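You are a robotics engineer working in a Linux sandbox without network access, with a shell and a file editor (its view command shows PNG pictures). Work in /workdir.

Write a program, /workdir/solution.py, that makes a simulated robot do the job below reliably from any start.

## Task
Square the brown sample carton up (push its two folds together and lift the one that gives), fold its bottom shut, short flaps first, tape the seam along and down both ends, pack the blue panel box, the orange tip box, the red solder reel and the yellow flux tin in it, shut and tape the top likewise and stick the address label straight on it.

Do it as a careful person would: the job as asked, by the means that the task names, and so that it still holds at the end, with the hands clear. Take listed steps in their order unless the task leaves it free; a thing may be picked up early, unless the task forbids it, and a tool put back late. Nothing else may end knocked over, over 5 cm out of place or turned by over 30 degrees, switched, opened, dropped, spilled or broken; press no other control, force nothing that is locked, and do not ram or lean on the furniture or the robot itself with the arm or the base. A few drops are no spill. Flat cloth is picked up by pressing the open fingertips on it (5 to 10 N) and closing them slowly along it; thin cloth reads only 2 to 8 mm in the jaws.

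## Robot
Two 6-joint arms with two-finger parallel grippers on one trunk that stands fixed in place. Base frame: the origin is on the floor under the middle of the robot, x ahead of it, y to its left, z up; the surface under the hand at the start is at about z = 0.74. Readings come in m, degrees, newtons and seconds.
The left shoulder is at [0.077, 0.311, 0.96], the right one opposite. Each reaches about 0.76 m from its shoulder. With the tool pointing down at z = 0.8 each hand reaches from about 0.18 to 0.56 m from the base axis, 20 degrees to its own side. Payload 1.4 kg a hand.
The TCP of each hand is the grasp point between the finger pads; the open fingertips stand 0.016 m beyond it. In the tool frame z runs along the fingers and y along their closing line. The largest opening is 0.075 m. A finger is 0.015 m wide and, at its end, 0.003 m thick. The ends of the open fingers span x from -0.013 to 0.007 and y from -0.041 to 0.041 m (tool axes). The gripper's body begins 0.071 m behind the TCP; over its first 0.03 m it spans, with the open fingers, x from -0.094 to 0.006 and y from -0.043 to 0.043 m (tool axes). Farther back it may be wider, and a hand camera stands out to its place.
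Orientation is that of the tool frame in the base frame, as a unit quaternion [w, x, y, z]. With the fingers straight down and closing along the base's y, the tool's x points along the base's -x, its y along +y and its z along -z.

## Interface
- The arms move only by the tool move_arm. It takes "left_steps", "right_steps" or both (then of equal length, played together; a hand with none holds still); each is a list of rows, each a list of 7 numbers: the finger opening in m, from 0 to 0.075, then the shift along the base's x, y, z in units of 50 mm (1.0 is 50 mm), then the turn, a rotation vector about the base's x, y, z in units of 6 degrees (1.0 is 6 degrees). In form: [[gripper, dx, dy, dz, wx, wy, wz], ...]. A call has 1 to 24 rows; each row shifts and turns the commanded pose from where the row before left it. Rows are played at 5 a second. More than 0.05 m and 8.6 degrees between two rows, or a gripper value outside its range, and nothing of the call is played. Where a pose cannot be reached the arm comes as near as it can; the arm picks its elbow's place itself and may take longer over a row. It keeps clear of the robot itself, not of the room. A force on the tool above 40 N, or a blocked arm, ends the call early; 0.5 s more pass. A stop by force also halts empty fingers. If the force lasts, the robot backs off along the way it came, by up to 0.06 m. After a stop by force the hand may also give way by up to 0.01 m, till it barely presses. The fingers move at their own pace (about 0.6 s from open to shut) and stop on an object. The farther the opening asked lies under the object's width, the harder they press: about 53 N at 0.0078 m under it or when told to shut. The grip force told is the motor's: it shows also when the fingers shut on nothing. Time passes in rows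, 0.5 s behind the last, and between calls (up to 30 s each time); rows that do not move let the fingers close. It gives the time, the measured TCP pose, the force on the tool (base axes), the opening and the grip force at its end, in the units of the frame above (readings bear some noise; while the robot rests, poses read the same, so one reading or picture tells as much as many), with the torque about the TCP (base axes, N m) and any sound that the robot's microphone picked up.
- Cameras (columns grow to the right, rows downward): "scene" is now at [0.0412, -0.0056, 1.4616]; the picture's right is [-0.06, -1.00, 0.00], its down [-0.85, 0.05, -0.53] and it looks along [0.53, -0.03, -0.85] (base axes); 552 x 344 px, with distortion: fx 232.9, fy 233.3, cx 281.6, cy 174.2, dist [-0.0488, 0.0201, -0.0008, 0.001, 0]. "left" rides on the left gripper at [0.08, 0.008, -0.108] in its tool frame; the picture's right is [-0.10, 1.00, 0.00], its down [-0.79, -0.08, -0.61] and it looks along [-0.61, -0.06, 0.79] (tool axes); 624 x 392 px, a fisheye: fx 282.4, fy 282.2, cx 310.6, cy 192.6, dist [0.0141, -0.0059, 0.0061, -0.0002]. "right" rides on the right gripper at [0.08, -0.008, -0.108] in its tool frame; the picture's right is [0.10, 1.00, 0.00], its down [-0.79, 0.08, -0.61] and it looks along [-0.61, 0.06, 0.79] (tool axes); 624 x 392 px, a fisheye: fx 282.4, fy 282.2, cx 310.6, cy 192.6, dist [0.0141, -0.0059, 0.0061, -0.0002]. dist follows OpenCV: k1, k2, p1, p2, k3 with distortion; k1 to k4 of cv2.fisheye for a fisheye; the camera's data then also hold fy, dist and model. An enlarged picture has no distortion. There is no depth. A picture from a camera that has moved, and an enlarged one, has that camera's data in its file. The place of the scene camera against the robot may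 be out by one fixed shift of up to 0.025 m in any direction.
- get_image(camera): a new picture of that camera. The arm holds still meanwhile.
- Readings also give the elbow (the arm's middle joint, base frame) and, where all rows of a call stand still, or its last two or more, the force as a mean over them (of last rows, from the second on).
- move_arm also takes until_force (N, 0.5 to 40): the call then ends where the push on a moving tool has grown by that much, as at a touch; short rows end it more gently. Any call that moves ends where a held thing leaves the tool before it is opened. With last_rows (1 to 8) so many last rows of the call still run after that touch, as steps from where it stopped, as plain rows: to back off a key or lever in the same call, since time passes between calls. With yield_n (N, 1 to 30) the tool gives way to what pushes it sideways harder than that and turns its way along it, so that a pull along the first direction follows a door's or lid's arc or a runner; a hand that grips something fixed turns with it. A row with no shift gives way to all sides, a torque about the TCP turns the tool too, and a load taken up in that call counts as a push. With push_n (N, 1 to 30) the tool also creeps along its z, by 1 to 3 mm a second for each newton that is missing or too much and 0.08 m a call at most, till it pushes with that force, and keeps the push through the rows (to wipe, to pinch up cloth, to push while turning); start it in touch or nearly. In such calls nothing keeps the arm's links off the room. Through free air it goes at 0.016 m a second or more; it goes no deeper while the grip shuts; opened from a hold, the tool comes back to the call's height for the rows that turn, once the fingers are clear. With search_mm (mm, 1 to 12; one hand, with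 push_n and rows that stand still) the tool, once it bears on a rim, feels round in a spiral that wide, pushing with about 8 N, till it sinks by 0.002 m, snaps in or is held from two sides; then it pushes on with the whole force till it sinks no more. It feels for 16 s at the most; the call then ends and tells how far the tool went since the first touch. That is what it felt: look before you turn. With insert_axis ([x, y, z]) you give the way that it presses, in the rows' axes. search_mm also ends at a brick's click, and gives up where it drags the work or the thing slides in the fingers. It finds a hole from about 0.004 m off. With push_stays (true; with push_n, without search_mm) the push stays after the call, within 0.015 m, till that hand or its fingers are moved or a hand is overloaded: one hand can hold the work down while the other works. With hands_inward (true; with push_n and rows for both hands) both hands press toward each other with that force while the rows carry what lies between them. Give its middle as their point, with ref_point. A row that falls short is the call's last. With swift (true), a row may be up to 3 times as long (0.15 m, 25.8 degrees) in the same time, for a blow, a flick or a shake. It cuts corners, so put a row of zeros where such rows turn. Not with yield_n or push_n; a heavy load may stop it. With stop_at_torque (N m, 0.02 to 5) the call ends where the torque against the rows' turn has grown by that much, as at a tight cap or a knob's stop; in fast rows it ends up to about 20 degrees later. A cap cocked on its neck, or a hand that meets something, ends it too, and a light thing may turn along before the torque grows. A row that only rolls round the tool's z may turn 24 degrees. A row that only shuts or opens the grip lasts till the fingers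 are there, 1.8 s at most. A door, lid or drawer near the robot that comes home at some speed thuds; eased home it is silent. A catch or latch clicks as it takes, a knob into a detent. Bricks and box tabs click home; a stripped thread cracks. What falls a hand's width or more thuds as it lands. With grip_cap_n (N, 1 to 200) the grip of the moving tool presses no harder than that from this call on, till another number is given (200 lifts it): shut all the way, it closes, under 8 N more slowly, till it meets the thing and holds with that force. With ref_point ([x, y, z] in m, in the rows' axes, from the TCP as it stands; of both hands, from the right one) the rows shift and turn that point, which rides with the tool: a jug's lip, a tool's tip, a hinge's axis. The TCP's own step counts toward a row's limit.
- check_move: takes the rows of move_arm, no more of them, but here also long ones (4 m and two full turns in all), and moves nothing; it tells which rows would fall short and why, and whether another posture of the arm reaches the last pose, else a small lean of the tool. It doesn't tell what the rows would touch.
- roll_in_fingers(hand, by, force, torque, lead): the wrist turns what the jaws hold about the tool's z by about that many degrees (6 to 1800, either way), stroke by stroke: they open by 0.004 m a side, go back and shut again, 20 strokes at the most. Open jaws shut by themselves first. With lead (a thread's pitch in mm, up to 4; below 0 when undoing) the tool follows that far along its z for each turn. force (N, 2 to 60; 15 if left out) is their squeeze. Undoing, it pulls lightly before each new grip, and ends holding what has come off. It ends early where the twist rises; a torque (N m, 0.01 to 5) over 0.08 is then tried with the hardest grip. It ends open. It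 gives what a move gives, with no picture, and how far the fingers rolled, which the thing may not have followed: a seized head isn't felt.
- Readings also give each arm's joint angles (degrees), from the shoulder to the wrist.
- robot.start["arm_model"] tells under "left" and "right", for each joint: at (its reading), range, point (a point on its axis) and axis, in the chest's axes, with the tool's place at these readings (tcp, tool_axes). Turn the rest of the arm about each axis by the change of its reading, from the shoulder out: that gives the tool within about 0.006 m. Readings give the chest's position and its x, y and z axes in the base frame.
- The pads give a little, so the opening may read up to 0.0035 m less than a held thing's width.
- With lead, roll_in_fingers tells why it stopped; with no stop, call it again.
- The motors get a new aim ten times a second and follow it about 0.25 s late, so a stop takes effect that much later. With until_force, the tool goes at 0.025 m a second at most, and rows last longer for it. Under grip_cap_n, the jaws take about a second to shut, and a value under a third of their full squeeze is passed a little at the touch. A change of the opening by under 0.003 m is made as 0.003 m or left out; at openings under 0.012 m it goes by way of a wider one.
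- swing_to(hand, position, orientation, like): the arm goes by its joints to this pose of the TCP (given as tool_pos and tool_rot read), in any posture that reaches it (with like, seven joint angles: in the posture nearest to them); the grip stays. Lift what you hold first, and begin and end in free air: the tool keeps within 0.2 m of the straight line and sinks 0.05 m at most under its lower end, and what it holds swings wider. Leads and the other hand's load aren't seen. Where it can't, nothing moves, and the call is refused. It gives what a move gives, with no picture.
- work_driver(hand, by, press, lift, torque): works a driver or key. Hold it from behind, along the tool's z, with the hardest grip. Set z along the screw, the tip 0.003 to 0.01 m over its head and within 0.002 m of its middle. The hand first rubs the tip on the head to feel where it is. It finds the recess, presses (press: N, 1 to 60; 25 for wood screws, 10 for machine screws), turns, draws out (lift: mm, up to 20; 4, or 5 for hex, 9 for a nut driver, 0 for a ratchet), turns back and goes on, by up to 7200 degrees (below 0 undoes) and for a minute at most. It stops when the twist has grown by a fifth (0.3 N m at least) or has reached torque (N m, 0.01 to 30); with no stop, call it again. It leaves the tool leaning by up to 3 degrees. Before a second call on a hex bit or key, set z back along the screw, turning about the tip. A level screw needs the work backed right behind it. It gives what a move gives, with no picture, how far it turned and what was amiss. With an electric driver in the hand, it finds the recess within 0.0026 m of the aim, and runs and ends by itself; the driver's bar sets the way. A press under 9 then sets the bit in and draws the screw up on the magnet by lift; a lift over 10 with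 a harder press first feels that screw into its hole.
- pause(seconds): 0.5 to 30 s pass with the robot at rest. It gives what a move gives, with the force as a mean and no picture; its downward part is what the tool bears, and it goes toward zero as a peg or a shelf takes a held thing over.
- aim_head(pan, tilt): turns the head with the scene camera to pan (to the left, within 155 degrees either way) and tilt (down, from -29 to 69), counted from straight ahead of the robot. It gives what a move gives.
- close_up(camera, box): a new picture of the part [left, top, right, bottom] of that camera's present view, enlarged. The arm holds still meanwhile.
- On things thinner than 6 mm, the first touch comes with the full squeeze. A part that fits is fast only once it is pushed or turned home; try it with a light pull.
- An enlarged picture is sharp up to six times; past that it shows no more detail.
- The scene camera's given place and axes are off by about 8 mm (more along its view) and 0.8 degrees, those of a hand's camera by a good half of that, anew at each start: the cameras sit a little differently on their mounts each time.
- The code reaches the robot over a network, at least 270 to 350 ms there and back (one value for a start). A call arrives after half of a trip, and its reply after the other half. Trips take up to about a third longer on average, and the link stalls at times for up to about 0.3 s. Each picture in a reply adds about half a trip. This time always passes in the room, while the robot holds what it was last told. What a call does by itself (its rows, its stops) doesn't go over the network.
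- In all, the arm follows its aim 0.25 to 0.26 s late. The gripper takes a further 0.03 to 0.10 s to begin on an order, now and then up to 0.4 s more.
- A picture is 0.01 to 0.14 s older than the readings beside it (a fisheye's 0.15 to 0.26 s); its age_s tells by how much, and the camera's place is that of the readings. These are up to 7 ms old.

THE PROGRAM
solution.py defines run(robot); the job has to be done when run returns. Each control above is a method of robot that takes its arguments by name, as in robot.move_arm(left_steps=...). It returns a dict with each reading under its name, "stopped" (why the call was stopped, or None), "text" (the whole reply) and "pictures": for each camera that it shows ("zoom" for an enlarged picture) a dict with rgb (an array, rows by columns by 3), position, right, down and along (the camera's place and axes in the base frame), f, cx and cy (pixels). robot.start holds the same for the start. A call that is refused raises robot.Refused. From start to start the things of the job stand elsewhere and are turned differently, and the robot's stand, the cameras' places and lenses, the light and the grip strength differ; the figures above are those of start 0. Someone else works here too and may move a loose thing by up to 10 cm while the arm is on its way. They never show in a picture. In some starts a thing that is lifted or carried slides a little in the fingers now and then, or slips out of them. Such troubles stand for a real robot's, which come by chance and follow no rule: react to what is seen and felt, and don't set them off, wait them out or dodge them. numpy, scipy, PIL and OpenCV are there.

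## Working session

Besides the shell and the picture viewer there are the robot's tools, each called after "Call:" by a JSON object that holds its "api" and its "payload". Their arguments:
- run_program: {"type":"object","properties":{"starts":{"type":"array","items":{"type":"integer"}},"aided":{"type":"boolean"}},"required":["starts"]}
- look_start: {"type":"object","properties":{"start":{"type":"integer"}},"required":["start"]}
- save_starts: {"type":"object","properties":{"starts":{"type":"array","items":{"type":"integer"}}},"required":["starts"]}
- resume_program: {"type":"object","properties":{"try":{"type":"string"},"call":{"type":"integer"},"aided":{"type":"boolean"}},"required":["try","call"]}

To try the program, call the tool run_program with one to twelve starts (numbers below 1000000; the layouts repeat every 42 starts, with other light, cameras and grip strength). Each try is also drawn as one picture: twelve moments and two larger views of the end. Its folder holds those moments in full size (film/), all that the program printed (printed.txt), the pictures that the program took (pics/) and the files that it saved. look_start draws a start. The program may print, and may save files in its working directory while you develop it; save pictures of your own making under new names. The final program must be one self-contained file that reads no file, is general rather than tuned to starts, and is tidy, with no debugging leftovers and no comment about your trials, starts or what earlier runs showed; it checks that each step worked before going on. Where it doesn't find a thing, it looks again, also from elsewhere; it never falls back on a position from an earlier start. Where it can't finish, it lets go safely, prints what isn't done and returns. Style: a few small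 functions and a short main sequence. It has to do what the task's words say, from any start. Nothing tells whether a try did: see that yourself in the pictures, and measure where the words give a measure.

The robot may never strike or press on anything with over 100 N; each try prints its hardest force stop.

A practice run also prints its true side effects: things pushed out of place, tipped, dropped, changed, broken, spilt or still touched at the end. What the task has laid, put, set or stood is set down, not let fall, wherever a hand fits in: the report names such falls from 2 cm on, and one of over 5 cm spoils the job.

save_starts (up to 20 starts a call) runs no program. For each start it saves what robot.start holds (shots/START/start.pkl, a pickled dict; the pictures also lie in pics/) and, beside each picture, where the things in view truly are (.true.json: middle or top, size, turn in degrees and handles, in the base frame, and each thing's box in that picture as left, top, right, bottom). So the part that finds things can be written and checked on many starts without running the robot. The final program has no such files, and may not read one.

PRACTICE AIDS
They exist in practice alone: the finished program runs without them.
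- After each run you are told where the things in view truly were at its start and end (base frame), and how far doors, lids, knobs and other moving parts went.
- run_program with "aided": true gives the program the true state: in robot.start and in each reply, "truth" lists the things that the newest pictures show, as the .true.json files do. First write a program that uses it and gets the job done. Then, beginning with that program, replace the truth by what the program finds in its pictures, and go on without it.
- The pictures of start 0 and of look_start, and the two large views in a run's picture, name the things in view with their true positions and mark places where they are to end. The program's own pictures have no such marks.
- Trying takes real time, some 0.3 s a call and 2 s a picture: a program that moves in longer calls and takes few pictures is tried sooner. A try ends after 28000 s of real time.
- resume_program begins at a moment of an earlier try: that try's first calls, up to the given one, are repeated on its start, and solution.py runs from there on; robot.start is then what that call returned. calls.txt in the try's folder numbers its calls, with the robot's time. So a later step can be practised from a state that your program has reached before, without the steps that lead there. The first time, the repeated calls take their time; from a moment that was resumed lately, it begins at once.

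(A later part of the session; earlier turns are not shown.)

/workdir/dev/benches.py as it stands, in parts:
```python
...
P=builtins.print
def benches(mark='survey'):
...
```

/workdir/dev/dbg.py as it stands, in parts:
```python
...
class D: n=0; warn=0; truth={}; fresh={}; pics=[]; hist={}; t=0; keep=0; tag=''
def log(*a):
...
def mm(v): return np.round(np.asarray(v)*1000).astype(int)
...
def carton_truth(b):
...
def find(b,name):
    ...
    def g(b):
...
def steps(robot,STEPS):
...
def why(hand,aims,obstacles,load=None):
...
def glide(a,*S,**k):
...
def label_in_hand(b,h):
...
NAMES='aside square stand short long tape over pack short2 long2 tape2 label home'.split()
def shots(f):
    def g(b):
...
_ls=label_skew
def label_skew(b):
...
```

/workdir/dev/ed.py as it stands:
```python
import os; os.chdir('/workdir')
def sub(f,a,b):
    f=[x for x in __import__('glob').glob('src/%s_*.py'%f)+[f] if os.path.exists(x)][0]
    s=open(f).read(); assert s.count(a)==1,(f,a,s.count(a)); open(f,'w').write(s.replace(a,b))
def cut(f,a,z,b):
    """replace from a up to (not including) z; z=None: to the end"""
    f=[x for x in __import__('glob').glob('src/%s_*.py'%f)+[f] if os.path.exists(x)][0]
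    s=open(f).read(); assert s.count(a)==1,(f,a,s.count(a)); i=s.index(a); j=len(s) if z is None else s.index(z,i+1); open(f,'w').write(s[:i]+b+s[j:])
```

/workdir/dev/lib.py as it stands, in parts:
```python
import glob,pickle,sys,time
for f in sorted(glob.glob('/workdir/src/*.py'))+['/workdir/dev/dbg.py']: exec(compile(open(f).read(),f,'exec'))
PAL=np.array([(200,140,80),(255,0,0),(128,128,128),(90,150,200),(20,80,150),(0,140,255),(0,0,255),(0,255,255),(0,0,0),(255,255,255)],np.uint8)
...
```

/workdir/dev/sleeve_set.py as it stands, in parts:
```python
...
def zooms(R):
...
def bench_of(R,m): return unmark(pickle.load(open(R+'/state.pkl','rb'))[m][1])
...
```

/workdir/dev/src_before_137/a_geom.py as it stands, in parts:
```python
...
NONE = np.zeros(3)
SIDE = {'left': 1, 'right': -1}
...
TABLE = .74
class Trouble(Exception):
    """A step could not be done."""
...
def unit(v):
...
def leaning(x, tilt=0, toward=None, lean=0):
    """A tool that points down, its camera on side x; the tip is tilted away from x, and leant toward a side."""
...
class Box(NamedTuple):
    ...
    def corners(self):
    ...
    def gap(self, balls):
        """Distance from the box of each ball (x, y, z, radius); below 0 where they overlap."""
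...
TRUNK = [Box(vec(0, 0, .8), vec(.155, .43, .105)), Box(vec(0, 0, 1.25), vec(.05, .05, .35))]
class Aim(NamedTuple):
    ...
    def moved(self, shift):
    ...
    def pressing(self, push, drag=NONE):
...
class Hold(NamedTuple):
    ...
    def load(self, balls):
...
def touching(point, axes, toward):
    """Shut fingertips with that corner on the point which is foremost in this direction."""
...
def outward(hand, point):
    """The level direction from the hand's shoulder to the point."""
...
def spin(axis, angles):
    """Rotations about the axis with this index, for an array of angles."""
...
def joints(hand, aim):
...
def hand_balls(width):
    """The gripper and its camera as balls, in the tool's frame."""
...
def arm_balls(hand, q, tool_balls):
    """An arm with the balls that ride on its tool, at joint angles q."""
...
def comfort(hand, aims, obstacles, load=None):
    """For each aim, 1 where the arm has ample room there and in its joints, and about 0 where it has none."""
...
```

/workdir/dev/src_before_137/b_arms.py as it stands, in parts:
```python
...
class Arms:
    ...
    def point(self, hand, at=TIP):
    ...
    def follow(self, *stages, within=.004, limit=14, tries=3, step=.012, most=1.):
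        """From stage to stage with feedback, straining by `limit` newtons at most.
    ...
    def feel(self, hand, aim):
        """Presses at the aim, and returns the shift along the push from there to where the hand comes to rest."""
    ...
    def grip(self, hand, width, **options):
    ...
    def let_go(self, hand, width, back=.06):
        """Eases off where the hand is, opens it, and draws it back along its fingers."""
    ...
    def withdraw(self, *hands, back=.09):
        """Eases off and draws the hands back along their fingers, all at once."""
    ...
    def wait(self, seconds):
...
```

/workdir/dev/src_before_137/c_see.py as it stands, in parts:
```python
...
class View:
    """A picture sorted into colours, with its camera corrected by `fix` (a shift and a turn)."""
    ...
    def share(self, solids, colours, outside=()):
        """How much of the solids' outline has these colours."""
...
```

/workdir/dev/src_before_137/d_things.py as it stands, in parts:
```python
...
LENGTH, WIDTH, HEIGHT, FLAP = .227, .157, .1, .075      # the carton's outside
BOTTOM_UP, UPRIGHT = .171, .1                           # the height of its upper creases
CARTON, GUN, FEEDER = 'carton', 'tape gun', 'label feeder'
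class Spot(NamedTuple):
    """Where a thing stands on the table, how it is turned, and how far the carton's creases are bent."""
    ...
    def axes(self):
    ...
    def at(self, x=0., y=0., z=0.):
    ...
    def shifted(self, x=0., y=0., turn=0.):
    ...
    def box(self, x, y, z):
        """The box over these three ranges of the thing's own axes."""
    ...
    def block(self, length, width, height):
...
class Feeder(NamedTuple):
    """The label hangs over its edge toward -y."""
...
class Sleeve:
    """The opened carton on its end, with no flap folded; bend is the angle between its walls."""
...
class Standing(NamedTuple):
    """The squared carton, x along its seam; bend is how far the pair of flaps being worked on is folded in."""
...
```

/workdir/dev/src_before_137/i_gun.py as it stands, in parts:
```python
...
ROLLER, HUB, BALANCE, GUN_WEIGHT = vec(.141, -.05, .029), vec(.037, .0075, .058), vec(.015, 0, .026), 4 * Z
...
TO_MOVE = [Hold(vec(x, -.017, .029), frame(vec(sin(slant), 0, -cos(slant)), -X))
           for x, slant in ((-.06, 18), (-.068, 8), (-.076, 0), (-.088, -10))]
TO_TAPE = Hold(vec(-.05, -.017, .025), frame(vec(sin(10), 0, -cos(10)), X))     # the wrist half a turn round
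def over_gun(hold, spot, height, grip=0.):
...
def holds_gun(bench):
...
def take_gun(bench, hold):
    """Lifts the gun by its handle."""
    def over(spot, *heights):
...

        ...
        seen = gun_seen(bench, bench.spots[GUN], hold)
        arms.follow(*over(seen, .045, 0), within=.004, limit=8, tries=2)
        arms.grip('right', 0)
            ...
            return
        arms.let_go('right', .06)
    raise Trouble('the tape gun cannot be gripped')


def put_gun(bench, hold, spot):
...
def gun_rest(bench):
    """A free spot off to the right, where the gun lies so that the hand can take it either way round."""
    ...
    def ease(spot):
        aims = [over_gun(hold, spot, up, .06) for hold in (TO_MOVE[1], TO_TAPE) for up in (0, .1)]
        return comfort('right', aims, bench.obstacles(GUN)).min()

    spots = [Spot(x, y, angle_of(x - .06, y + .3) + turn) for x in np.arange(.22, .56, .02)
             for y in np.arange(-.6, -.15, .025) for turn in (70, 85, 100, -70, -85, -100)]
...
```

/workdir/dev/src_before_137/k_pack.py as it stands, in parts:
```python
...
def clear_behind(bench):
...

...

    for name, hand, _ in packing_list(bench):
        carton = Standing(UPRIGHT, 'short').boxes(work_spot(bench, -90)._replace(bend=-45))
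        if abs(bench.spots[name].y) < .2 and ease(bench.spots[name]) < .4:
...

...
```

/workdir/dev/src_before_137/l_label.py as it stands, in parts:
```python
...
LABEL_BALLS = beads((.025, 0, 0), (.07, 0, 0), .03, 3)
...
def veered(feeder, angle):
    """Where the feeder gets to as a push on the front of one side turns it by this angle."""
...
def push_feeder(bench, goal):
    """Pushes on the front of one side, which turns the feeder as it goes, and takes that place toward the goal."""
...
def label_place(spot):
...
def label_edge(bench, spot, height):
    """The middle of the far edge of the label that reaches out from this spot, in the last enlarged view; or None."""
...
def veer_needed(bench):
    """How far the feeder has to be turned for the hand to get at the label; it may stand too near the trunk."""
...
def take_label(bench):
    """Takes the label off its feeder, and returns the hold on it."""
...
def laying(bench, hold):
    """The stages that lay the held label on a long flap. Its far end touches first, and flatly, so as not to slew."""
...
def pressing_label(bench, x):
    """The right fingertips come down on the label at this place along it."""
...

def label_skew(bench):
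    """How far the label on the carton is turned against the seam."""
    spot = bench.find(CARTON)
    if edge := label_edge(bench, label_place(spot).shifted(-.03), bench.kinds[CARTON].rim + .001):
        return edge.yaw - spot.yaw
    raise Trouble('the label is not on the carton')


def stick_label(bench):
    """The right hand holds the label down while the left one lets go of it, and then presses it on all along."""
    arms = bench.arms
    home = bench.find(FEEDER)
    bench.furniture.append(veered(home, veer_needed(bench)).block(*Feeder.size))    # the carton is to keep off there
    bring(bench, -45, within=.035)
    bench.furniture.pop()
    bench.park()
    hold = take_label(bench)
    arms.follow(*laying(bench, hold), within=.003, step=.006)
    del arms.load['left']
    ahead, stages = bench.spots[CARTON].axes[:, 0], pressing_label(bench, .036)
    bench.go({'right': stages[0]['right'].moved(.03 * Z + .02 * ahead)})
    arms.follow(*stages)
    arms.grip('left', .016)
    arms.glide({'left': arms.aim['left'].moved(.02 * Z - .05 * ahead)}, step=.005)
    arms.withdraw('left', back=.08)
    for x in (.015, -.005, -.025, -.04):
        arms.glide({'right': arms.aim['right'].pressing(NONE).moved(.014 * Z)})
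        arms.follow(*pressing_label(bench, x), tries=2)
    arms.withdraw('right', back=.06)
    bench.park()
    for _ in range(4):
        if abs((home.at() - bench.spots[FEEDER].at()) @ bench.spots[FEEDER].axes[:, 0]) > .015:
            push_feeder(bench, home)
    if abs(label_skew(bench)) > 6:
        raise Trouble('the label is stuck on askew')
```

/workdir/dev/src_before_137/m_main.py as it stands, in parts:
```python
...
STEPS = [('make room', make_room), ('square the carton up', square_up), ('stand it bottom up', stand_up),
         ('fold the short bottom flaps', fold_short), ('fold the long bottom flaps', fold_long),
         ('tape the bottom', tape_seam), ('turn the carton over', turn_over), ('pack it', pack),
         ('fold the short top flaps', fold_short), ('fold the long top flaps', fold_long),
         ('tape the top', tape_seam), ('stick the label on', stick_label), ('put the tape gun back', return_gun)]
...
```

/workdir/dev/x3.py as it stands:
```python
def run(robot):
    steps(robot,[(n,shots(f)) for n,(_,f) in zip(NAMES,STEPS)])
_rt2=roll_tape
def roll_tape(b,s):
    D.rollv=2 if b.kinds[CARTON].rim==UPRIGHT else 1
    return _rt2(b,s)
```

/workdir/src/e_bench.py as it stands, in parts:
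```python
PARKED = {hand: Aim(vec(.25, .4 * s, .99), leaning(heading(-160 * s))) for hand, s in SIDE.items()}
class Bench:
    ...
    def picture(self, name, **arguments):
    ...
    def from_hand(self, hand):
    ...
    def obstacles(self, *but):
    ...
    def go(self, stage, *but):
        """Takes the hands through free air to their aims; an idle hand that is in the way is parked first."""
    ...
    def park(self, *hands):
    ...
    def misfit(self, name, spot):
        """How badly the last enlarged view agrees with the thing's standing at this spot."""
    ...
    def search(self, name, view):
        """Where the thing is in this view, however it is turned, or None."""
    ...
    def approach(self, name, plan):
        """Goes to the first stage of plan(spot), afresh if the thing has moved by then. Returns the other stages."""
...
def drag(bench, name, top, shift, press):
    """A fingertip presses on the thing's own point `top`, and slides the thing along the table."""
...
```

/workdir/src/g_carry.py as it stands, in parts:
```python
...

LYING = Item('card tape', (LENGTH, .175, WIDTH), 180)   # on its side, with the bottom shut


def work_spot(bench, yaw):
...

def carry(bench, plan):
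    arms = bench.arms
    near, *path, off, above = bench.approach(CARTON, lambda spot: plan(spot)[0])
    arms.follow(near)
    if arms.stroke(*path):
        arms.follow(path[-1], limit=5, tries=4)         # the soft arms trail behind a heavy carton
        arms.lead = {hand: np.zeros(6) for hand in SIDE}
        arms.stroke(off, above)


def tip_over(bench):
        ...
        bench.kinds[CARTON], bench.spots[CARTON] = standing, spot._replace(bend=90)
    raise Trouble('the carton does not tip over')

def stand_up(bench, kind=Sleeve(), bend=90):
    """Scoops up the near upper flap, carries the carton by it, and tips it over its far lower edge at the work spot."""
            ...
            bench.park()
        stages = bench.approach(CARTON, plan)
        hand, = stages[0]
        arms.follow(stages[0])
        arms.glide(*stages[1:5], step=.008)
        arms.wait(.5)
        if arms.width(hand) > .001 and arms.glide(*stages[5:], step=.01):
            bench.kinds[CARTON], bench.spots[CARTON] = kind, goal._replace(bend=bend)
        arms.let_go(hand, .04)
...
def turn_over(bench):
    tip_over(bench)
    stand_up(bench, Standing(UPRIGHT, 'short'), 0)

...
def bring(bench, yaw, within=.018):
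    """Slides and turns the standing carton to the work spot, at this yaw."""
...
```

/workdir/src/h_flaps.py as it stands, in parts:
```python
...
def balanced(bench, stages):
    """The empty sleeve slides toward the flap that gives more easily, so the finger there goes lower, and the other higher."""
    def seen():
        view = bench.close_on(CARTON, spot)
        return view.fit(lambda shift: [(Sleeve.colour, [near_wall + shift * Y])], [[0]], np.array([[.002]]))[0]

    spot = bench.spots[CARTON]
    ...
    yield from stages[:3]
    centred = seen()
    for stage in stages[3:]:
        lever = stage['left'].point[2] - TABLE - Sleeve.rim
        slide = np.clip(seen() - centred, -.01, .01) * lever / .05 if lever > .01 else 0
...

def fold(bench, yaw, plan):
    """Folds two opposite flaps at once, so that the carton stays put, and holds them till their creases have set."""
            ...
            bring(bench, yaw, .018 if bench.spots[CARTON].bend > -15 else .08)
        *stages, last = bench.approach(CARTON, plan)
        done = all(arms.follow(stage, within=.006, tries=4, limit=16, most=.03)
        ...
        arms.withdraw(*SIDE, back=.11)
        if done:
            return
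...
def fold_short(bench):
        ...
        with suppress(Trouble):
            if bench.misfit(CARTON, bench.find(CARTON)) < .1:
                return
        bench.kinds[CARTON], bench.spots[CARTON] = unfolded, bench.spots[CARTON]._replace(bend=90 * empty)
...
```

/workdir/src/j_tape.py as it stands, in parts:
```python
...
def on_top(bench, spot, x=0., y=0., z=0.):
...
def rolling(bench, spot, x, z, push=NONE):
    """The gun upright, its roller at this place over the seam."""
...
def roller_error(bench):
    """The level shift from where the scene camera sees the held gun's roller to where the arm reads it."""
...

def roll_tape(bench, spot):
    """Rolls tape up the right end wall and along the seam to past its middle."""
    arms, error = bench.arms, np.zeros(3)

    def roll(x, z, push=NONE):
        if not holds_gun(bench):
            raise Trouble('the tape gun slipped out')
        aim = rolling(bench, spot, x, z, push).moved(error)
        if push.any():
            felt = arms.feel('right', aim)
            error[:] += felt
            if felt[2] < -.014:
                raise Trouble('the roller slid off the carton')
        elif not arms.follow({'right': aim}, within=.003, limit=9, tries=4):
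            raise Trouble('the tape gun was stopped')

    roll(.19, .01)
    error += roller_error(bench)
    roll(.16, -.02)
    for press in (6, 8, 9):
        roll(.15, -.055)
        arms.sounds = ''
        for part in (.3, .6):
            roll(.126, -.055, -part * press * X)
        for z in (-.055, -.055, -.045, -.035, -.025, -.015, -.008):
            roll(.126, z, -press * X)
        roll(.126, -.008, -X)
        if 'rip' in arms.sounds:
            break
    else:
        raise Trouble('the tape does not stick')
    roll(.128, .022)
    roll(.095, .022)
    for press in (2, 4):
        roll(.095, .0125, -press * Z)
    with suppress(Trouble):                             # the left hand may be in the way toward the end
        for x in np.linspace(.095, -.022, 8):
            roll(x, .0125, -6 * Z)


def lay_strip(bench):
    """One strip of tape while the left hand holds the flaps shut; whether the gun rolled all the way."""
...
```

View /workdir/view/t.png

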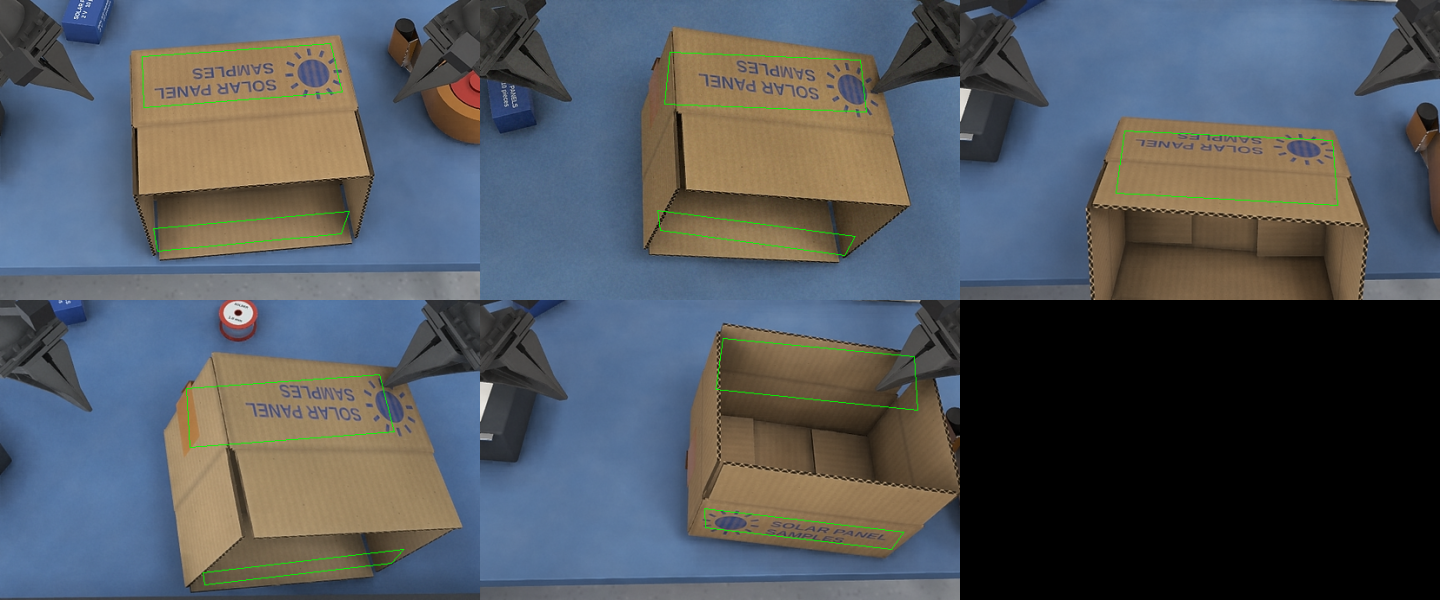

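```bash
cd /workdir; awk '/^== long /,0' runs/140_start16/log.txt | grep -v ' aim ' | sed -E 's/ +/ /g; s/ tilt .*//' | cut -c1-190 | head -34; grep -E 'edges|^== aside' -A1 runs/140_start16/log.txt | cut -c1-120; awk '/^== tape2 /,0' runs/140_start42/log.txt | sed -E 's/ +/ /g; s/ tilt .*//' | cut -c1-150 | head -24; ls runs/140_start42/label*; cat > dev/o_rest.py <<'E'
exec(open('/workdir/dev/benches.py').read())
b=bench_of('runs/140_start16','long'); P(b.gun_rest,b.spots[GUN])
for sp in (b.gun_rest,b.spots[GUN]):
  for hold in (TO_MOVE[1],TO_TAPE):
    aims=[over_gun(hold,sp,up,.066) for up in (0,.045,.1)]; P(why('right',aims,b.obstacles(GUN)))
    B=arm_balls('right',joints('right',aims[0]),hand_balls(.066)); g=TRUNK[0].gap(B); P(np.round(B[g.argmin()],3),round(g.min(),3))
E
python3 dev/o_rest.py
```

```text
== long call 215 t=435
#218 t=442 find carton (0.391,-0.020,-2,56) m0.02 err 1,0,0
#226 t=458 find carton (0.392,-0.023,-41,54) m0.02 err 3,-1,0
#229 t=466 find gun (0.260,-0.377,50,0) m0.01 err -3,-1,0
 handle seen [ 3 -5]
#240 t=486 find carton (0.391,-0.023,-41,54) m0.02 err 4,-2,0
#242 t=491 find carton (0.391,-0.023,-41,53) m0.01 err 2,0,0
#252 t=504 find carton (0.391,-0.021,-41,84) m0.01 err 4,-1,0
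 roller [9 4] -3.5
 ! 284 move_arm ['heard: snap']
#294 t=569 find gun (0.255,-0.377,50,0) m0.01 err -4,-1,0
#297 t=578 find carton (0.389,-0.020,-40,82) m0.01 err 1,0,0
 taped True [0, 0, 0, 4, 42, 40, 39, 39, 38, 38, 40]
#301 t=586 find carton (0.388,-0.020,-221,82) m0.01 err 1,0,0
#311 t=611 find carton (0.382,-0.026,-128,82) m0.01 err 1,0,0
#314 t=624 find carton (0.382,-0.025,-128,82) m0.01 err 1,1,0
#324 t=648 find carton (0.384,-0.022,-36,86) m0.00 err -1,2,0
#327 t=657 find gun (0.256,-0.378,50,0) m0.01 err -4,-2,0
 handle seen [ 4 -5]
 ! 331 move_arm ["right hand out of reach: row 1 (row 1: the arm would meet the robot's body; short by 0.009 m and 0.0 degrees)"]
#339 t=671 find gun (0.256,-0.378,50,0) m0.01 err -4,-2,0
 handle seen [ 3 -5]
 ! 342 move_arm ["right hand out of reach: row 1 (row 1: the arm would meet the robot's body; short by 0.007 m and 0.0 degrees)"]
#350 t=684 find gun (0.256,-0.378,50,0) m0.01 err -4,-2,0
 handle seen [ 3 -5]
 ! 353 move_arm ["right hand out of reach: row 1 (row 1: the arm would meet the robot's body; short by 0.005 m and 0.0 degrees)"]
#361 t=698 find gun (0.256,-0.378,50,0) m0.01 err -4,-2,0
 handle seen [ 4 -5]
 ! 364 move_arm ["right hand out of reach: row 1 (row 1: the arm would meet the robot's body; short by 0.006 m and 0.0 degrees)"]
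Traceback (most recent call last):
 File "solution.py", line 2338, in steps
 D.tag=name; D.b=b; f(b); mark(b,name)
 ~^^^
 File "solution.py", line 2449, in g
[ 0.0179  0.0136 -0.0035 -0.0023  0.0034  0.0047] edges [ 181  870  625 -576]
== survey  call 32  t=45
--
== aside  call 52  t=83
#53 t=83 find carton (0.401,0.018,-96,0) m0.01 err 0,1,0 tilt 0 bbf=0 fbf=0 lbf=0 lw=2 rbf=0 rw=2
== tape2 call 1061 t=2013
#1062 t=2013 find feeder (0.357,0.292,-103,0) m0.18 err 1,-1,0
 scoop 0.97 slope 55 [-0.2 -1. 1. -0.2]
 scoop 0.97 slope 55 [-0.2 -1. 1. -0.2]
 no match label feeder
#1066 t=2024 find feeder (0.357,0.292,-103,0) m0.19 err 1,-1,0
#1081 t=2049 find carton (0.390,-0.024,-33,90) m0.03 err 0,0,0
 label skew in hand (np.float64(-0.7), np.int64(8)) [0.356, -0.037, 0.919] 12.0 21
#1123 t=2126 find carton (0.390,-0.023,-33,90) m0.03 err 1,0,0
Traceback (most recent call last):
 File "solution.py", line 2338, in steps
 D.tag=name; D.b=b; f(b); mark(b,name)
 ~^^^
 File "solution.py", line 2449, in g
 f(b); shot(b,.17)
 ~^^^
 File "solution.py", line 2170, in stick_label
 if abs(label_skew(bench)) > 6:
 ~~~~~~~~~~^^^^^^^
 File "solution.py", line 2453, in label_skew
 r=_ls(b); t=D.fresh.get('address label'); c=carton_truth(b)
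 File "solution.py", line 2142, in label_skew
 raise Trouble('the label is not on the carton')
<run_path>.Trouble: the label is not on the carton
runs/140_start42/label1086.png
Spot(x=np.float64(0.26), y=np.float64(-0.3749999999999998), yaw=np.float64(49.44395478041659), bend=0.0) Spot(x=np.float64(0.2595), y=np.float64(-0.3769999999999998), yaw=np.float64(50.110621447083254), bend=np.float64(0.0))
r[0] 1.00 tool[ -5  46 -60] gap 23 to [  0   0 800]
[ 0.192 -0.41   0.829  0.013] 0.024
r[0] 0.66 link11 gap 18 to [  0   0 800]
[ 0.169 -0.442  0.791  0.01 ] 0.009
r[0] 1.00 tool[ -5  46 -60] gap 23 to [  0   0 800]
[ 0.191 -0.413  0.829  0.013] 0.023
r[0] 0.73 link11 gap 20 to [  0   0 800]
[ 0.169 -0.445  0.791  0.01 ] 0.011
```

```bash
cd /workdir; grep -h 'label skew in hand' runs/1[34][02]*/log.txt | sed -E 's/np\.[a-z0-9]*//g'; grep -H 'label skew [-0-9]' runs/1[34][02]*/log.txt | sed -E 's/ +/ /g'; python3 dev/tile.py view/t.png 3 480 runs/140_start42/label*.png runs/140_start4[67]/label*.png runs/140_start5*/label*.png; ls runs/140_start42/film; sed -n '1086,1112p' runs/140_start42/calls.txt | cut -c1-120
```

```text
   label skew in hand ((-1.8), (1)) [0.379, -0.038, 0.896] -1.0 33
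   label skew in hand ((-1.8), (-4)) [0.372, -0.04, 0.903] 1.0 32
   label skew in hand ((0.0), (-5)) [0.383, -0.079, 0.905] 1.0 31
   label skew in hand ((0.0), (-10)) [0.359, -0.048, 0.912] 3.0 30
   label skew in hand ((-1.3), (-6)) [0.362, -0.043, 0.917] 0.0 29
   label skew in hand ((1.0), (-3)) [0.357, -0.038, 0.916] 1.0 21
   label skew in hand ((0.0), (0)) [0.355, -0.048, 0.915] 3.0 31
   label skew in hand ((-0.7), (8)) [0.356, -0.037, 0.919] 12.0 21
   label skew in hand ((0.0), (-9)) [0.393, -0.055, 0.921] 1.0 29
   label skew in hand ((0.9), (-1)) [0.366, -0.041, 0.911] 5.0 32
   label skew in hand ((3.1), (-10)) [0.314, -0.049, 0.926] 9.0 27
   label skew in hand ((-0.5), (-5)) [0.365, -0.049, 0.911] 1.0 31
   label skew in hand ((1.2), (-4)) [0.414, -0.048, 0.896] 7.0 33
runs/132_start10/log.txt: label skew 0.0 true [ 19 -29 102] -1.0
runs/132_start13/log.txt: label skew 0.0 true [ 8 -28 100] 0.0
runs/132_start14/log.txt: label skew 0.0 true [ 14 -29 100] -1.0
runs/132_start17/log.txt: label skew 0.0 true [ 4 -33 100] 0.0
runs/132_start6/log.txt: label skew -0.8842 true [ 4 -34 101] -1.0
runs/132_start7/log.txt: label skew 0.0 true [-11 -31 100] 0.0
runs/140_start12/log.txt: label skew 1.6977 true [ -4 -33 100] 2.0
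runs/140_start46/log.txt: label skew 1.1789 true [ 6 -30 100] 0.0
runs/140_start47/log.txt: label skew 1.5158 true [ 10 -29 101] 2.0
runs/140_start50/log.txt: label skew 0.7579 true [ -8 -38 101] 1.0
runs/140_start51/log.txt: label skew 0.0 true [ 7 -33 100] -1.0
runs/140_start53/log.txt: label skew 2.3579 true [ 22 -22 100] 1.0
00_0s.png
01_43s.png
02_106s.png
03_175s.png
04_304s.png
05_477s.png
06_734s.png
07_906s.png
08_1127s.png
09_1400s.png
10_1816s.png
11_2127s.png
1086 2057.3 s close_up
1087 2059.3 s move_arm
1088 2061.0 s move_arm
1089 2062.5 s move_arm
1090 2064.0 s move_arm
1091 2069.2 s move_arm
1092 2070.3 s move_arm
1093 2071.4 s move_arm
1094 2077.1 s move_arm
1095 2079.4 s move_arm
1096 2081.1 s move_arm
1097 2082.2 s move_arm
1098 2083.3 s move_arm
1099 2084.8 s move_arm
1100 2085.9 s move_arm
1101 2087.0 s move_arm
1102 2088.3 s move_arm
1103 2091.5 s move_arm
1104 2093.8 s move_arm
1105 2095.3 s move_arm
1106 2096.6 s move_arm
1107 2097.6 s move_arm
1108 2099.1 s move_arm
1109 2100.6 s move_arm
1110 2101.9 s move_arm
1111 2103.4 s move_arm
1112 2104.8 s move_arm
```

View /workdir/view/t.png

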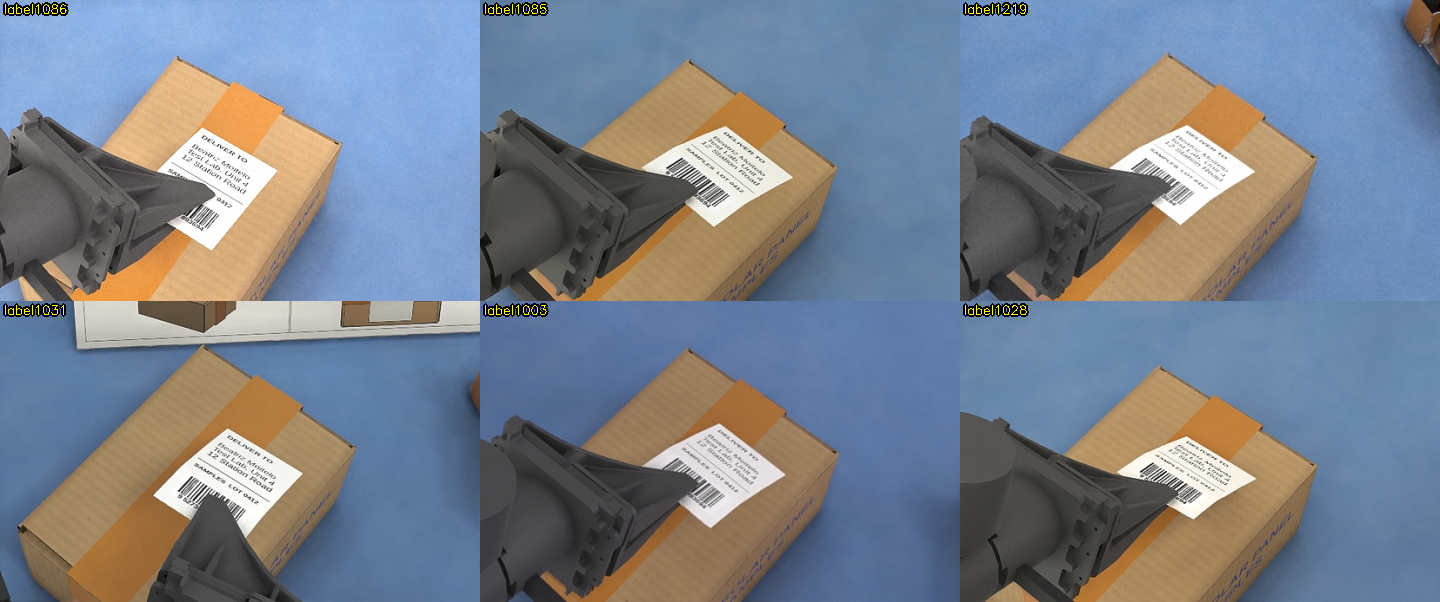

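```bash
cd /workdir; cat > dev/o_lab.py <<'E'
exec(open('/workdir/dev/benches.py').read())
import re
for f in sorted(glob.glob('runs/1[34][02]_start*/label*.png')):
    R=f.rsplit('/',1)[0]; n=int(re.search(r'label(\d+)',f)[1]); b=bench_of(R,'tape2'); Zs=zooms(R)
    L=open(R+'/log.txt').read().split('label skew in hand')[0]; sp=Spot(*map(float,re.findall(r'find carton \((.*?)\)',L)[-1].split(',')))
    b.detail=View(load(Zs[n]),b.tables['scene'],b.fix); shown=label_place(sp).shifted(-.025); e=label_edge(b,shown,.19-.022)
    t=re.findall(r'label skew [-0-9].*',open(R+'/log.txt').read())
    P(R[5:],e and mm((e.at()-shown.at())@shown.axes),t)
E
python3 dev/o_lab.py
```

```text
132_start10 [55 -1  0] ['label skew 0.0 true [ 19 -29 102] -1.0']
132_start13 [50 -7  0] ['label skew 0.0 true [  8 -28 100] 0.0']
132_start14 [51 -5  0] ['label skew 0.0 true [ 14 -29 100] -1.0']
132_start17 [54 -9  0] ['label skew 0.0 true [  4 -33 100] 0.0']
132_start6 [53 -7  0] ['label skew -0.8842 true [  4 -34 101] -1.0']
132_start7 [47 -2  0] ['label skew 0.0 true [-11 -31 100] 0.0']
140_start12 [45  0  0] ['label skew 1.6977 true [ -4 -33 100] 2.0']
140_start42 [43  7  0] []
140_start46 [61 -9  0] ['label skew 1.1789 true [  6 -30 100] 0.0']
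140_start47 [53  0  0] ['label skew 1.5158 true [ 10 -29 101] 2.0']
140_start50 [53 -6  0] ['label skew 0.7579 true [ -8 -38 101] 1.0']
140_start51 [56 -6  0] ['label skew 0.0 true [  7 -33 100] -1.0']
140_start53 [50 -3  0] ['label skew 2.3579 true [ 22 -22 100] 1.0']
```

```bash
cd /workdir; cp -r src dev/src_before_141; cat > dev/e141.py <<'E'
exec(open('/workdir/dev/ed.py').read())
# ---- rolling over the edge by feel
cut('j','def roll_tape(bench, spot):','def lay_strip(bench):','''def roll_tape(bench, spot):
    """Rolls tape up the right end wall, over its edge, and along the seam to past its middle."""
    arms, error = bench.arms, np.zeros(3)

    def roll(x, z, push=NONE):
        if not holds_gun(bench):
            raise Trouble('the tape gun slipped out')
        aim = rolling(bench, spot, x, z, push).moved(error)
        if push.any():
            felt = arms.feel('right', aim)
            error[:] += felt
            if felt[2] < -.014:
                raise Trouble('the roller slid off the carton')
        elif not arms.follow({'right': aim}, within=.003, limit=9, tries=4):
            raise Trouble('the tape gun was stopped')

    def climb():
        """Goes on up with a light push till the wall ends. Returns how far in the roller has got by then."""
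        for z in np.arange(-.018, .04, .007):
            aim = rolling(bench, spot, .126, z, -4 * X).moved(error)
            if (past := -arms.feel('right', aim) @ spot.axes[:, 0]) > .007:
                error[2] = arms.point('right', aim.at)[2] - on_top(bench, spot, z=.0125)[2]
                return .126 - past
        raise Trouble('the edge of the carton is not felt')

    roll(.19, .01)
    error += roller_error(bench)
    roll(.16, -.02)
    roll(.15, -.055)
    arms.sounds = ''
    for press in (2, 3.5):
        roll(.126, -.055, -press * X)
    for z in (-.055, -.055, -.045, -.035, -.025):
        roll(.126, z, -6 * X)
    start = min(climb(), .1)
    if 'rip' not in arms.sounds:
        raise Trouble('the tape does not stick')
    roll(start, .018)
    for press in (2, 4):
        roll(start, .0125, -press * Z)
    with suppress(Trouble):                             # the left hand may be in the way toward the end
        for x in np.linspace(start, -.022, 8):
            roll(x, .0125, -6 * Z)


''')
# ---- tip over
cut('g',"        carry(bench, plan)\n        bench.kinds[CARTON], bench.spots[CARTON] = LYING, goal","    raise Trouble('the carton does not tip over')",'''        carry(bench, plan)
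        bench.park()
        bench.spots[CARTON] = goal
        for kind, wall in ((LYING, ((.01, .075), (WIDTH, WIDTH))), (OPEN_TOP, ((-WIDTH / 2, -WIDTH / 2), (.025, .08)))):
            bench.kinds[CARTON] = kind                  # where the blue print is tells how it came to rest
            if bench.find(CARTON) and bench.detail.share([bench.spots[CARTON].box((-.1, .1), *wall).corners()], 'blue sheen table') > .025:
                return
        bench.kinds[CARTON], bench.spots[CARTON] = standing, bench.spots[CARTON]._replace(bend=90)
''')
sub('g',"            if bench.find(CARTON) and bench.detail.share([bench.spots[CARTON].box((-.1, .1), *wall).corners()], 'blue sheen table') > .025:\n",
"            wall = bench.find(CARTON).box((-.1, .1), *wall).corners()\n            if bench.detail.share([wall], 'blue sheen table') > .025:\n")
sub('g',"for kind, wall in ((LYING","for kind, place in ((LYING"); sub('g',".box((-.1, .1), *wall)",".box((-.1, .1), *place)")
sub('g',"180)   # on its side, with the bottom shut\n","180)   # on its side, with the bottom shut\nOPEN_TOP = Standing(UPRIGHT, 'short')\n")
sub('g',"    stand_up(bench, Standing(UPRIGHT, 'short'), 0)","    if bench.kinds[CARTON] is LYING:\n        stand_up(bench, OPEN_TOP, 0)")
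sub('k',"Standing(UPRIGHT, 'short').boxes","OPEN_TOP.boxes")
# ---- flaps
cut('h','    """The empty sleeve slides','    def seen():','''    """The empty sleeve slides toward the flap that gives more easily, so the finger there goes lower, and the other higher.

    As the flaps come down, both fingers follow the slide, so as not to slip over a flap's edge.
    """
''')
cut('h',"        lever = stage['left'].point[2]","def fold(bench",'''        lever = np.clip((stage['left'].point[2] - TABLE - Sleeve.rim) / .05, 0, 1)
        slide = seen() - centred if lever > 0 else slide
        low = np.clip(slide, -.01, .01) * lever
        yield {hand: aim.moved((1 - lever) * slide * Y - (1.5 * SIDE[hand] * low + .5 * abs(low)) * Z)
               for hand, aim in stage.items()}


''')
sub('h',"    centred = seen()\n","    centred, slide = seen(), 0\n")
cut('h',"        *stages, last = bench.approach","        if done:",'''        stages = bench.approach(CARTON, plan)
        done = all(arms.follow(stage, within=.006, tries=4, limit=16, most=.03)
                   for stage in (balanced(bench, stages) if empty else stages))
        done = done and arms.follow(dict(arms.aim), limit=11, most=.022)
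        arms.wait(20 if done else .5)
        arms.withdraw(*SIDE, back=.14)
''')
sub('h',"            if bench.misfit(CARTON, bench.find(CARTON)) < .1:\n","            seen = bench.find(CARTON)\n            if bench.misfit(CARTON, seen) < .1 and abs(seen.y - spot.y) < .05:      # one finger alone pushes it aside\n")
# ---- gun
sub('i',"        return comfort('right', aims, bench.obstacles(GUN)).min()\n\n    spots","        return comfort('right', aims, bench.obstacles(GUN) + [TRUNK[0]._replace(half=TRUNK[0].half + .015)]).min()\n\n    spots")
sub('i',"        arms.follow(*over(seen, .045, 0), within","        reached = arms.follow(*over(seen, .045, 0), within")
sub('i',"        arms.let_go('right', .06)\n    raise Trouble('the tape gun cannot be gripped')","        arms.let_go('right', .06)\n        if not reached and seen.x < .33:                # the robot keeps its arm well off its trunk\n            drag(bench, GUN, HUB, .04 * X, 12)\n    raise Trouble('the tape gun cannot be gripped')")
# ---- label
cut('l','def label_skew(bench):',None,'''def label_skew(bench):
    """How far the label on the carton is turned against the seam, or None if it is not there."""
    spot = bench.find(CARTON)
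    edge = label_edge(bench, label_place(spot).shifted(-.03), bench.kinds[CARTON].rim + .001)
    return edge and edge.yaw - spot.yaw


def lay_label(bench, hold, first):
    """The right hand holds the label down at `first` while the left one lets go, and then presses it on all along."""
    arms = bench.arms
    arms.follow(*laying(bench, hold), within=.003, step=.006)
    del arms.load['left']
    ahead, stages = bench.spots[CARTON].axes[:, 0], pressing_label(bench, first)
    bench.go({'right': stages[0]['right'].moved(.03 * Z + .02 * ahead)})
    arms.follow(*stages)
    arms.grip('left', .016)
    arms.glide({'left': arms.aim['left'].moved(.02 * Z - .05 * ahead)}, step=.005)
    arms.withdraw('left', back=.08)
    for x in (.012, -.006, -.024, -.04):
        arms.glide({'right': arms.aim['right'].pressing(NONE).moved(.014 * Z)})
        arms.follow(*pressing_label(bench, x), tries=2)
    arms.withdraw('right', back=.06)
    bench.park()


def stick_label(bench):
    home = bench.find(FEEDER)
    bench.furniture.append(veered(home, veer_needed(bench)).block(*Feeder.size))    # the carton is to keep off there
    bring(bench, -45, within=.035)
    bench.furniture.pop()
    bench.park()
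    hold = take_label(bench)
    for first in (.03, .018, .008):
        lay_label(bench, hold, first)
        if (skew := label_skew(bench)) is not None:
            break
        bench.arms.load['left'] = hold.load(LABEL_BALLS)        # it may have stayed on the finger
        hold = label_in_hand(bench, hold)
        if not hold:
            raise Trouble('the label is lost')
    for _ in range(4):
        if abs((home.at() - bench.spots[FEEDER].at()) @ bench.spots[FEEDER].axes[:, 0]) > .015:
            push_feeder(bench, home)
    if skew is None or abs(skew) > 6:
        raise Trouble('the label is not stuck on straight')
''')
sub('dev/dbg.py',"r=_ls(b); t=D.fresh.get('address label'); c=carton_truth(b)","r=_ls(b); t=D.fresh.get('address label'); c=carton_truth(b); r is None and log('   PRINT no label')")
open('dev/x3.py','w').write('''def run(robot):
    steps(robot,[(n,shots(f)) for n,(_,f) in zip(NAMES,STEPS)])
D.rollv=1
''')
E
python3 dev/e141.py; cat > dev/y1.py <<'E'
def trial(b):
    a=b.arms; a.sent={h:(PARKED[h].tcp,PARKED[h].axes,0.) for h in SIDE}; a.aim=dict(PARKED)
    name='blue panel box'; b.spots[name]=Spot(.726,.275,-16); b.find(name); hand='left'
    for lean,turn,press,length in ((42,45,6,.03),(48,0,6,.015),(48,20,6,.02),(42,80,6,.02),(42,45,3,.02),(42,-80,6,.02)):
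        spot=b.spots[name]; out=outward(hand,spot.at()); shift=-length*out
        aim=touching(spot.at(-.005,0,.038), leaning(spin(2, turn) @ -out, 0, out, lean), -Z)
        log('try',lean,turn,press)
        b.go({hand:aim.moved(.05*Z)}); a.follow({hand:aim.moved(.012*Z)},within=.003)
        for s in (aim.pressing(-press*Z),aim.moved(shift).pressing(-press * Z, .6 * press * unit(shift)),aim.moved(shift).pressing(-press / 3 * Z), aim.moved(shift + .05 * Z)):
            a.glide({hand:s},step=.008); log('  ',mm(a.point(hand,aim.at)-aim.point),np.round(a.reading['left_ft_force']).astype(int))
            if s.drag.any(): cv2.imwrite('h%d.png'%D.n,b.from_hand(hand).picture['rgb'][...,::-1])
        b.find(name)
def run(robot): steps(robot,[('over',0),('pack',trial)])
E
dev/res "140_start45:over" dev/y1.py; cat > dev/o_rest.py <<'E'
exec(open('/workdir/dev/benches.py').read())
for R in sorted(glob.glob('runs/1[34][02]_start*')):
    b=bench_of(R,'survey'); old=bench_of(R,'aside').gun_rest if 'aside' in pickle.load(open(R+'/state.pkl','rb')) else None; sp=gun_rest(b)
    P(R[5:],old and np.round(old[:3],2),np.round(sp[:3],2),why('right',[over_gun(h,sp,up,.06) for h in (TO_MOVE[1],TO_TAPE) for up in (0,.1)],b.obstacles(GUN)))
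E
python3 dev/o_rest.py
```

```text
runs/140_start45 over call 426
03:15:42Traceback (most recent call last):
  File "/workdir/dev/o_rest.py", line 3, in <module>
    b=bench_of(R,'survey'); old=bench_of(R,'aside').gun_rest if 'aside' in pickle.load(open(R+'/state.pkl','rb')) else None; sp=gun_rest(b)
  File "<string>", line 9, in bench_of
KeyError: 'survey'
```

Call:
{"api": "resume_program", "payload": {"try": "140_start45", "call": 460, "aided": true}}

```text
start 45: the program ran to its end; ended at 1036 s after 52 calls; force stops 0; side effects: none; picture: runs/141_start45/film.png
truly, at the start (base frame, m): blue panel box middle [0.69, 0.201, 0.759], turned 168.0 degrees; brown sample carton inside top [0.418, 0.1, 0.818], turned -90.0 degrees; orange tip box middle [0.687, -0.369, 0.752], turned -111.0 degrees; red solder reel middle [0.642, 0.086, 0.756], turned 136.0 degrees; yellow flux tin middle [0.596, -0.426, 0.755], turned 62.0 degrees; address label middle [0.398, 0.335, 0.815], turned -90.0 degrees; brown sample carton left bottom flap middle [0.378, 0.135, 0.748], turned to 0.0 degrees (shut 90.0, open 0.0); brown sample carton front bottom flap middle [0.374, 0.1, 0.742], turned to 0.0 degrees (shut 90.0, open 0.0); brown sample carton left wall middle [0.46, 0.135, 0.748], turned to 2.0 degrees (shut 90.0, open 0.0); label feeder middle [0.431, 0.335, 0.777], turned -90.0 degrees; brown sample carton back bottom flap middle [0.374, -0.05, 0.751], turned to 0.0 degrees (shut 90.0, open 0.0); brown sample carton left top flap middle [0.542, 0.135, 0.748], turned to 0.0 degrees (shut 90.0, open 0.0); brown sample carton front top flap middle [0.546, 0.1, 0.742], turned to 0.0 degrees (shut 90.0, open 0.0); brown sample carton right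 bottom flap middle [0.378, -0.085, 0.744], turned to -0.0 degrees (shut 90.0, open 0.0); brown sample carton back wall middle [0.46, -0.05, 0.751], turned to 178.0 degrees (shut 90.0, open 0.0); red tape gun middle [0.469, -0.256, 0.769], turned 10.0 degrees
truly, at the end (base frame, m): brown sample carton middle [0.309, -0.024, 0.79], turned 92.0 degrees; blue panel box middle [0.669, 0.273, 0.759], turned 164.0 degrees; brown sample carton inside top [0.386, -0.021, 0.748], turned 92.0 degrees; orange tip box middle [0.687, -0.369, 0.752], turned -111.0 degrees; red solder reel middle [0.642, 0.086, 0.756], turned 136.0 degrees; yellow flux tin middle [0.596, -0.426, 0.755], turned 62.0 degrees; address label middle [0.398, 0.335, 0.815], turned -90.0 degrees; label feeder middle [0.431, 0.335, 0.777], turned -90.0 degrees; red tape gun middle [0.331, -0.478, 0.769], turned 40.0 degrees; brown sample carton right top flap middle [0.381, 0.119, 0.861], turned to -44.9 degrees (shut 90.0, open 0.0); brown sample carton left top flap middle [0.391, -0.158, 0.862], turned to -44.3 degrees (shut 90.0, open 0.0); brown sample carton right wall middle [0.383, 0.092, 0.79], turned to 88.8 degrees (shut 90.0, open 0.0); leaflet middle [0.859, 0.005, 0.873], turned -90.0 degrees; brown sample carton back top flap middle [0.463, -0.016, 0.877], turned to -0.4 degrees (shut 90.0, open 0.0); brown sample carton back wall middle [0.463, -0.016, 0.79], turned to 91.2 degrees (shut 90.0, open 0.0); brown sample carton right bottom flap middle [0.384, 0.054, 0.746], turned to 89.7 degrees (shut 90.0, open 0.0)
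truly, parts that move: brown sample carton left bottom flap turns from 90 (shut) to 0 (open) degrees: 0 at the start, 0 to 150.5 on the way, 89.7 at the end; brown sample carton front bottom flap turns from 90 (shut) to 0 (open) degrees: 0 at the start, 0 to 90.4 on the way, 89.9 at the end; brown sample carton left wall turns from 90 (shut) to 0 (open) degrees: 2 at the start, 2 to 135 on the way, 88.8 at the end; brown sample carton back bottom flap turns from 90 (shut) to 0 (open) degrees: 0 at the start, -2.7 to 90.4 on the way, 89.9 at the end; brown sample carton left top flap turns from 90 (shut) to 0 (open) degrees: 0 at the start, -76.4 to 0 on the way, -44.3 at the end; brown sample carton front top flap turns from 90 (shut) to 0 (open) degrees: 0 at the start, -0.4 to 2.3 on the way, 0.4 at the end; brown sample carton right bottom flap turns from 90 (shut) to 0 (open) degrees: -0 at the start, -0 to 141.6 on the way, 89.7 at the end; brown sample carton back wall turns from 90 (shut) to 0 (open) degrees: 178 at the start, 45 to 178 on the way, 91.2 at the end
```

```bash
cd /workdir; cat runs/141_start45/log.txt | sed -E 's/ +/ /g' | cut -c1-120; sed -i "s/^for R in sorted(glob.glob('runs\/1\[34\]\[02\]_start\*')):/for R in sorted(glob.glob('runs\/1[34][2]_start*')+glob.glob('runs\/140_start*')):/" dev/o_rest.py; python3 dev/o_rest.py
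```

```text
#427 t=0 find box (0.726,0.275,-15,0) m0.10 err 1,4,1
try 42 45 6
 [-8 -1 -2] [-7 1 8]
 [-29 -1 -3] [6 0 7]
 [-27 -1 0] [-3 1 2]
 [-31 -1 39] [ 0 0 -1]
#435 t=957 find box (0.705,0.274,-15,0) m0.12 err 0,4,1
try 48 0 6
 [-2 -1 -2] [-6 0 7]
 [-22 2 -3] [-2 0 8]
 [-18 0 0] [-3 1 3]
 [-18 -1 43] [ 7 -1 -1]
#443 t=972 find box (0.706,0.275,-15,0) m0.10 err 1,5,1
try 48 20 6
 [-2 1 -2] [-6 1 6]
 [-25 0 -3] [2 0 8]
 [-19 1 0] [-3 0 4]
 [-21 2 41] [-2 0 0]
#452 t=987 find box (0.706,0.275,-15,0) m0.10 err 1,5,1
try 42 80 6
 [-6 -2 -2] [-1 1 7]
 ! 456 move_arm ['stopped in row 6 (left hand): the arm was blocked (hand on something outside)']
 [-12 -3 5] [0 0 0]
 [-19 0 0] [7 0 2]
 [-27 4 38] [ 0 0 -1]
#460 t=1002 find box (0.694,0.275,-17,0) m0.11 err 1,4,0
try 42 45 3
 [-4 0 -1] [0 1 3]
 [-21 0 0] [4 0 2]
 [-20 -1 0] [ 1 0 -1]
 [-22 0 43] [-5 0 -1]
#470 t=1017 find box (0.682,0.275,-15,0) m0.12 err 1,4,1
try 42 -80 6
 [-8 0 -3] [-8 -1 9]
 [-23 0 -4] [6 0 6]
 [-21 1 -1] [-3 0 3]
 [-23 1 44] [ 0 0 -1]
#478 t=1035 find box (0.670,0.278,-15,0) m0.04 err 1,5,0
== pack call 478 t=1035
real 78 sim 1035 calls 478
132_start10 [ 0.32 -0.47 51.06] [ 0.32 -0.47 51.06] r[0] 1.00 link0 gap 100 to [  0   0 800]
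132_start12 [ 0.24 -0.52 48.66] [ 0.24 -0.52 48.66] r[0] 0.70 J6=-108
132_start13 [ 0.28 -0.47 61.5 ] [ 0.28 -0.47 61.5 ] r[0] 0.69 J6=-108
132_start14 [ 0.34 -0.45 41.82] [ 0.34 -0.45 41.82] r[0] 1.00 link0 gap 102 to [  0   0 800]
132_start15 [ 0.38 -0.5  37.99] [ 0.38 -0.5  37.99] r[0] 1.00 link0 gap 92 to [  0   0 800]
132_start16 [ 0.42 -0.5  40.95] [ 0.42 -0.5  40.95] r[0] 1.00 link0 gap 85 to [  0   0 800]
132_start17 [ 0.32 -0.37 53.91] [ 0.32 -0.37 53.91] r[0] 1.00 tool[ -5  43 -60] gap 88 to [  0   0 800]
132_start18 [ 0.28 -0.45 50.71] [ 0.28 -0.45 50.71] r[0] 1.00 tool[ -5  43 -60] gap 70 to [  0   0 800]
132_start19 [ 0.24 -0.47 40.81] [ 0.24 -0.47 40.81] r[0] 1.00 link11 gap 66 to [  0   0 800]
132_start2 [ 0.32 -0.37 53.91] [ 0.32 -0.37 53.91] r[0] 1.00 tool[ -5  43 -60] gap 88 to [  0   0 800]
132_start6 [ 0.46 -0.47 76.37] [ 0.46 -0.47 76.37] r[3] 0.68 J4=79
132_start7 [ 0.28 -0.5  57.73] [ 0.28 -0.5  57.73] r[0] 0.72 J6=-108
140_start12 [ 0.24 -0.52 48.66] [ 0.24 -0.52 48.66] r[0] 0.70 J6=-108
140_start16 [ 0.26 -0.37 49.44] [ 0.4  -0.4  83.61] r[0] 0.80 J6=-107
140_start19 [ 0.24 -0.47 40.81] [ 0.24 -0.47 40.81] r[0] 1.00 link11 gap 66 to [  0   0 800]
140_start2 [ 0.32 -0.37 53.91] [ 0.32 -0.37 53.91] r[0] 1.00 tool[ -5  43 -60] gap 88 to [  0   0 800]
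140_start42 [ 0.28 -0.52 54.36] [ 0.28 -0.52 54.36] r[0] 0.75 J6=-108
140_start43 [ 0.54 -0.32 67.02] [ 0.54 -0.32 67.02] r[0] 1.00 link0 gap 65 to [  0   0 800]
140_start45 [ 0.34 -0.47 37.99] [ 0.34 -0.47 37.99] r[0] 1.00 link0 gap 100 to [  0   0 800]
140_start46 [ 0.38 -0.52 34.89] [ 0.38 -0.52 34.89] r[0] 1.00 link0 gap 90 to [  0   0 800]
140_start47 [ 0.52 -0.4  57.74] [ 0.52 -0.4  57.74] r[0] 1.00 link0 gap 69 to [  0   0 800]
140_start50 [ 0.38 -0.4  52.65] [ 0.38 -0.4  52.65] r[0] 1.00 link0 gap 100 to [  0   0 800]
140_start51 [ 0.28 -0.37 51.18] [ 0.3  -0.37 52.65] r[0] 1.00 tool[ -5  43 -60] gap 68 to [  0   0 800]
140_start53 [ 0.38 -0.47 71.33] [ 0.38 -0.47 71.33] r[0] 0.82 J6=-107
```

```bash
cd /workdir; sed -i 's/for lean,turn,press,length in .*/for lean,turn,press,length in ((54,45,6,.02),(54,80,6,.02),(62,-80,6,.02),(48,45,6,.02),(54,0,6,.015),(42,0,6,.015),(48,-45,6,.015)):/' dev/y1.py; dev/res "140_start45:over" dev/y1.py; grep '^==' runs/132_start19/log.txt runs/132_start15/log.txt runs/132_start18/log.txt | grep -E ' (250|804|764) '
```

```text
runs/140_start45 over call 426
03:34:01
runs/132_start19/log.txt:== long  call 250  t=514
runs/132_start18/log.txt:== pack  call 764  t=1565
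```

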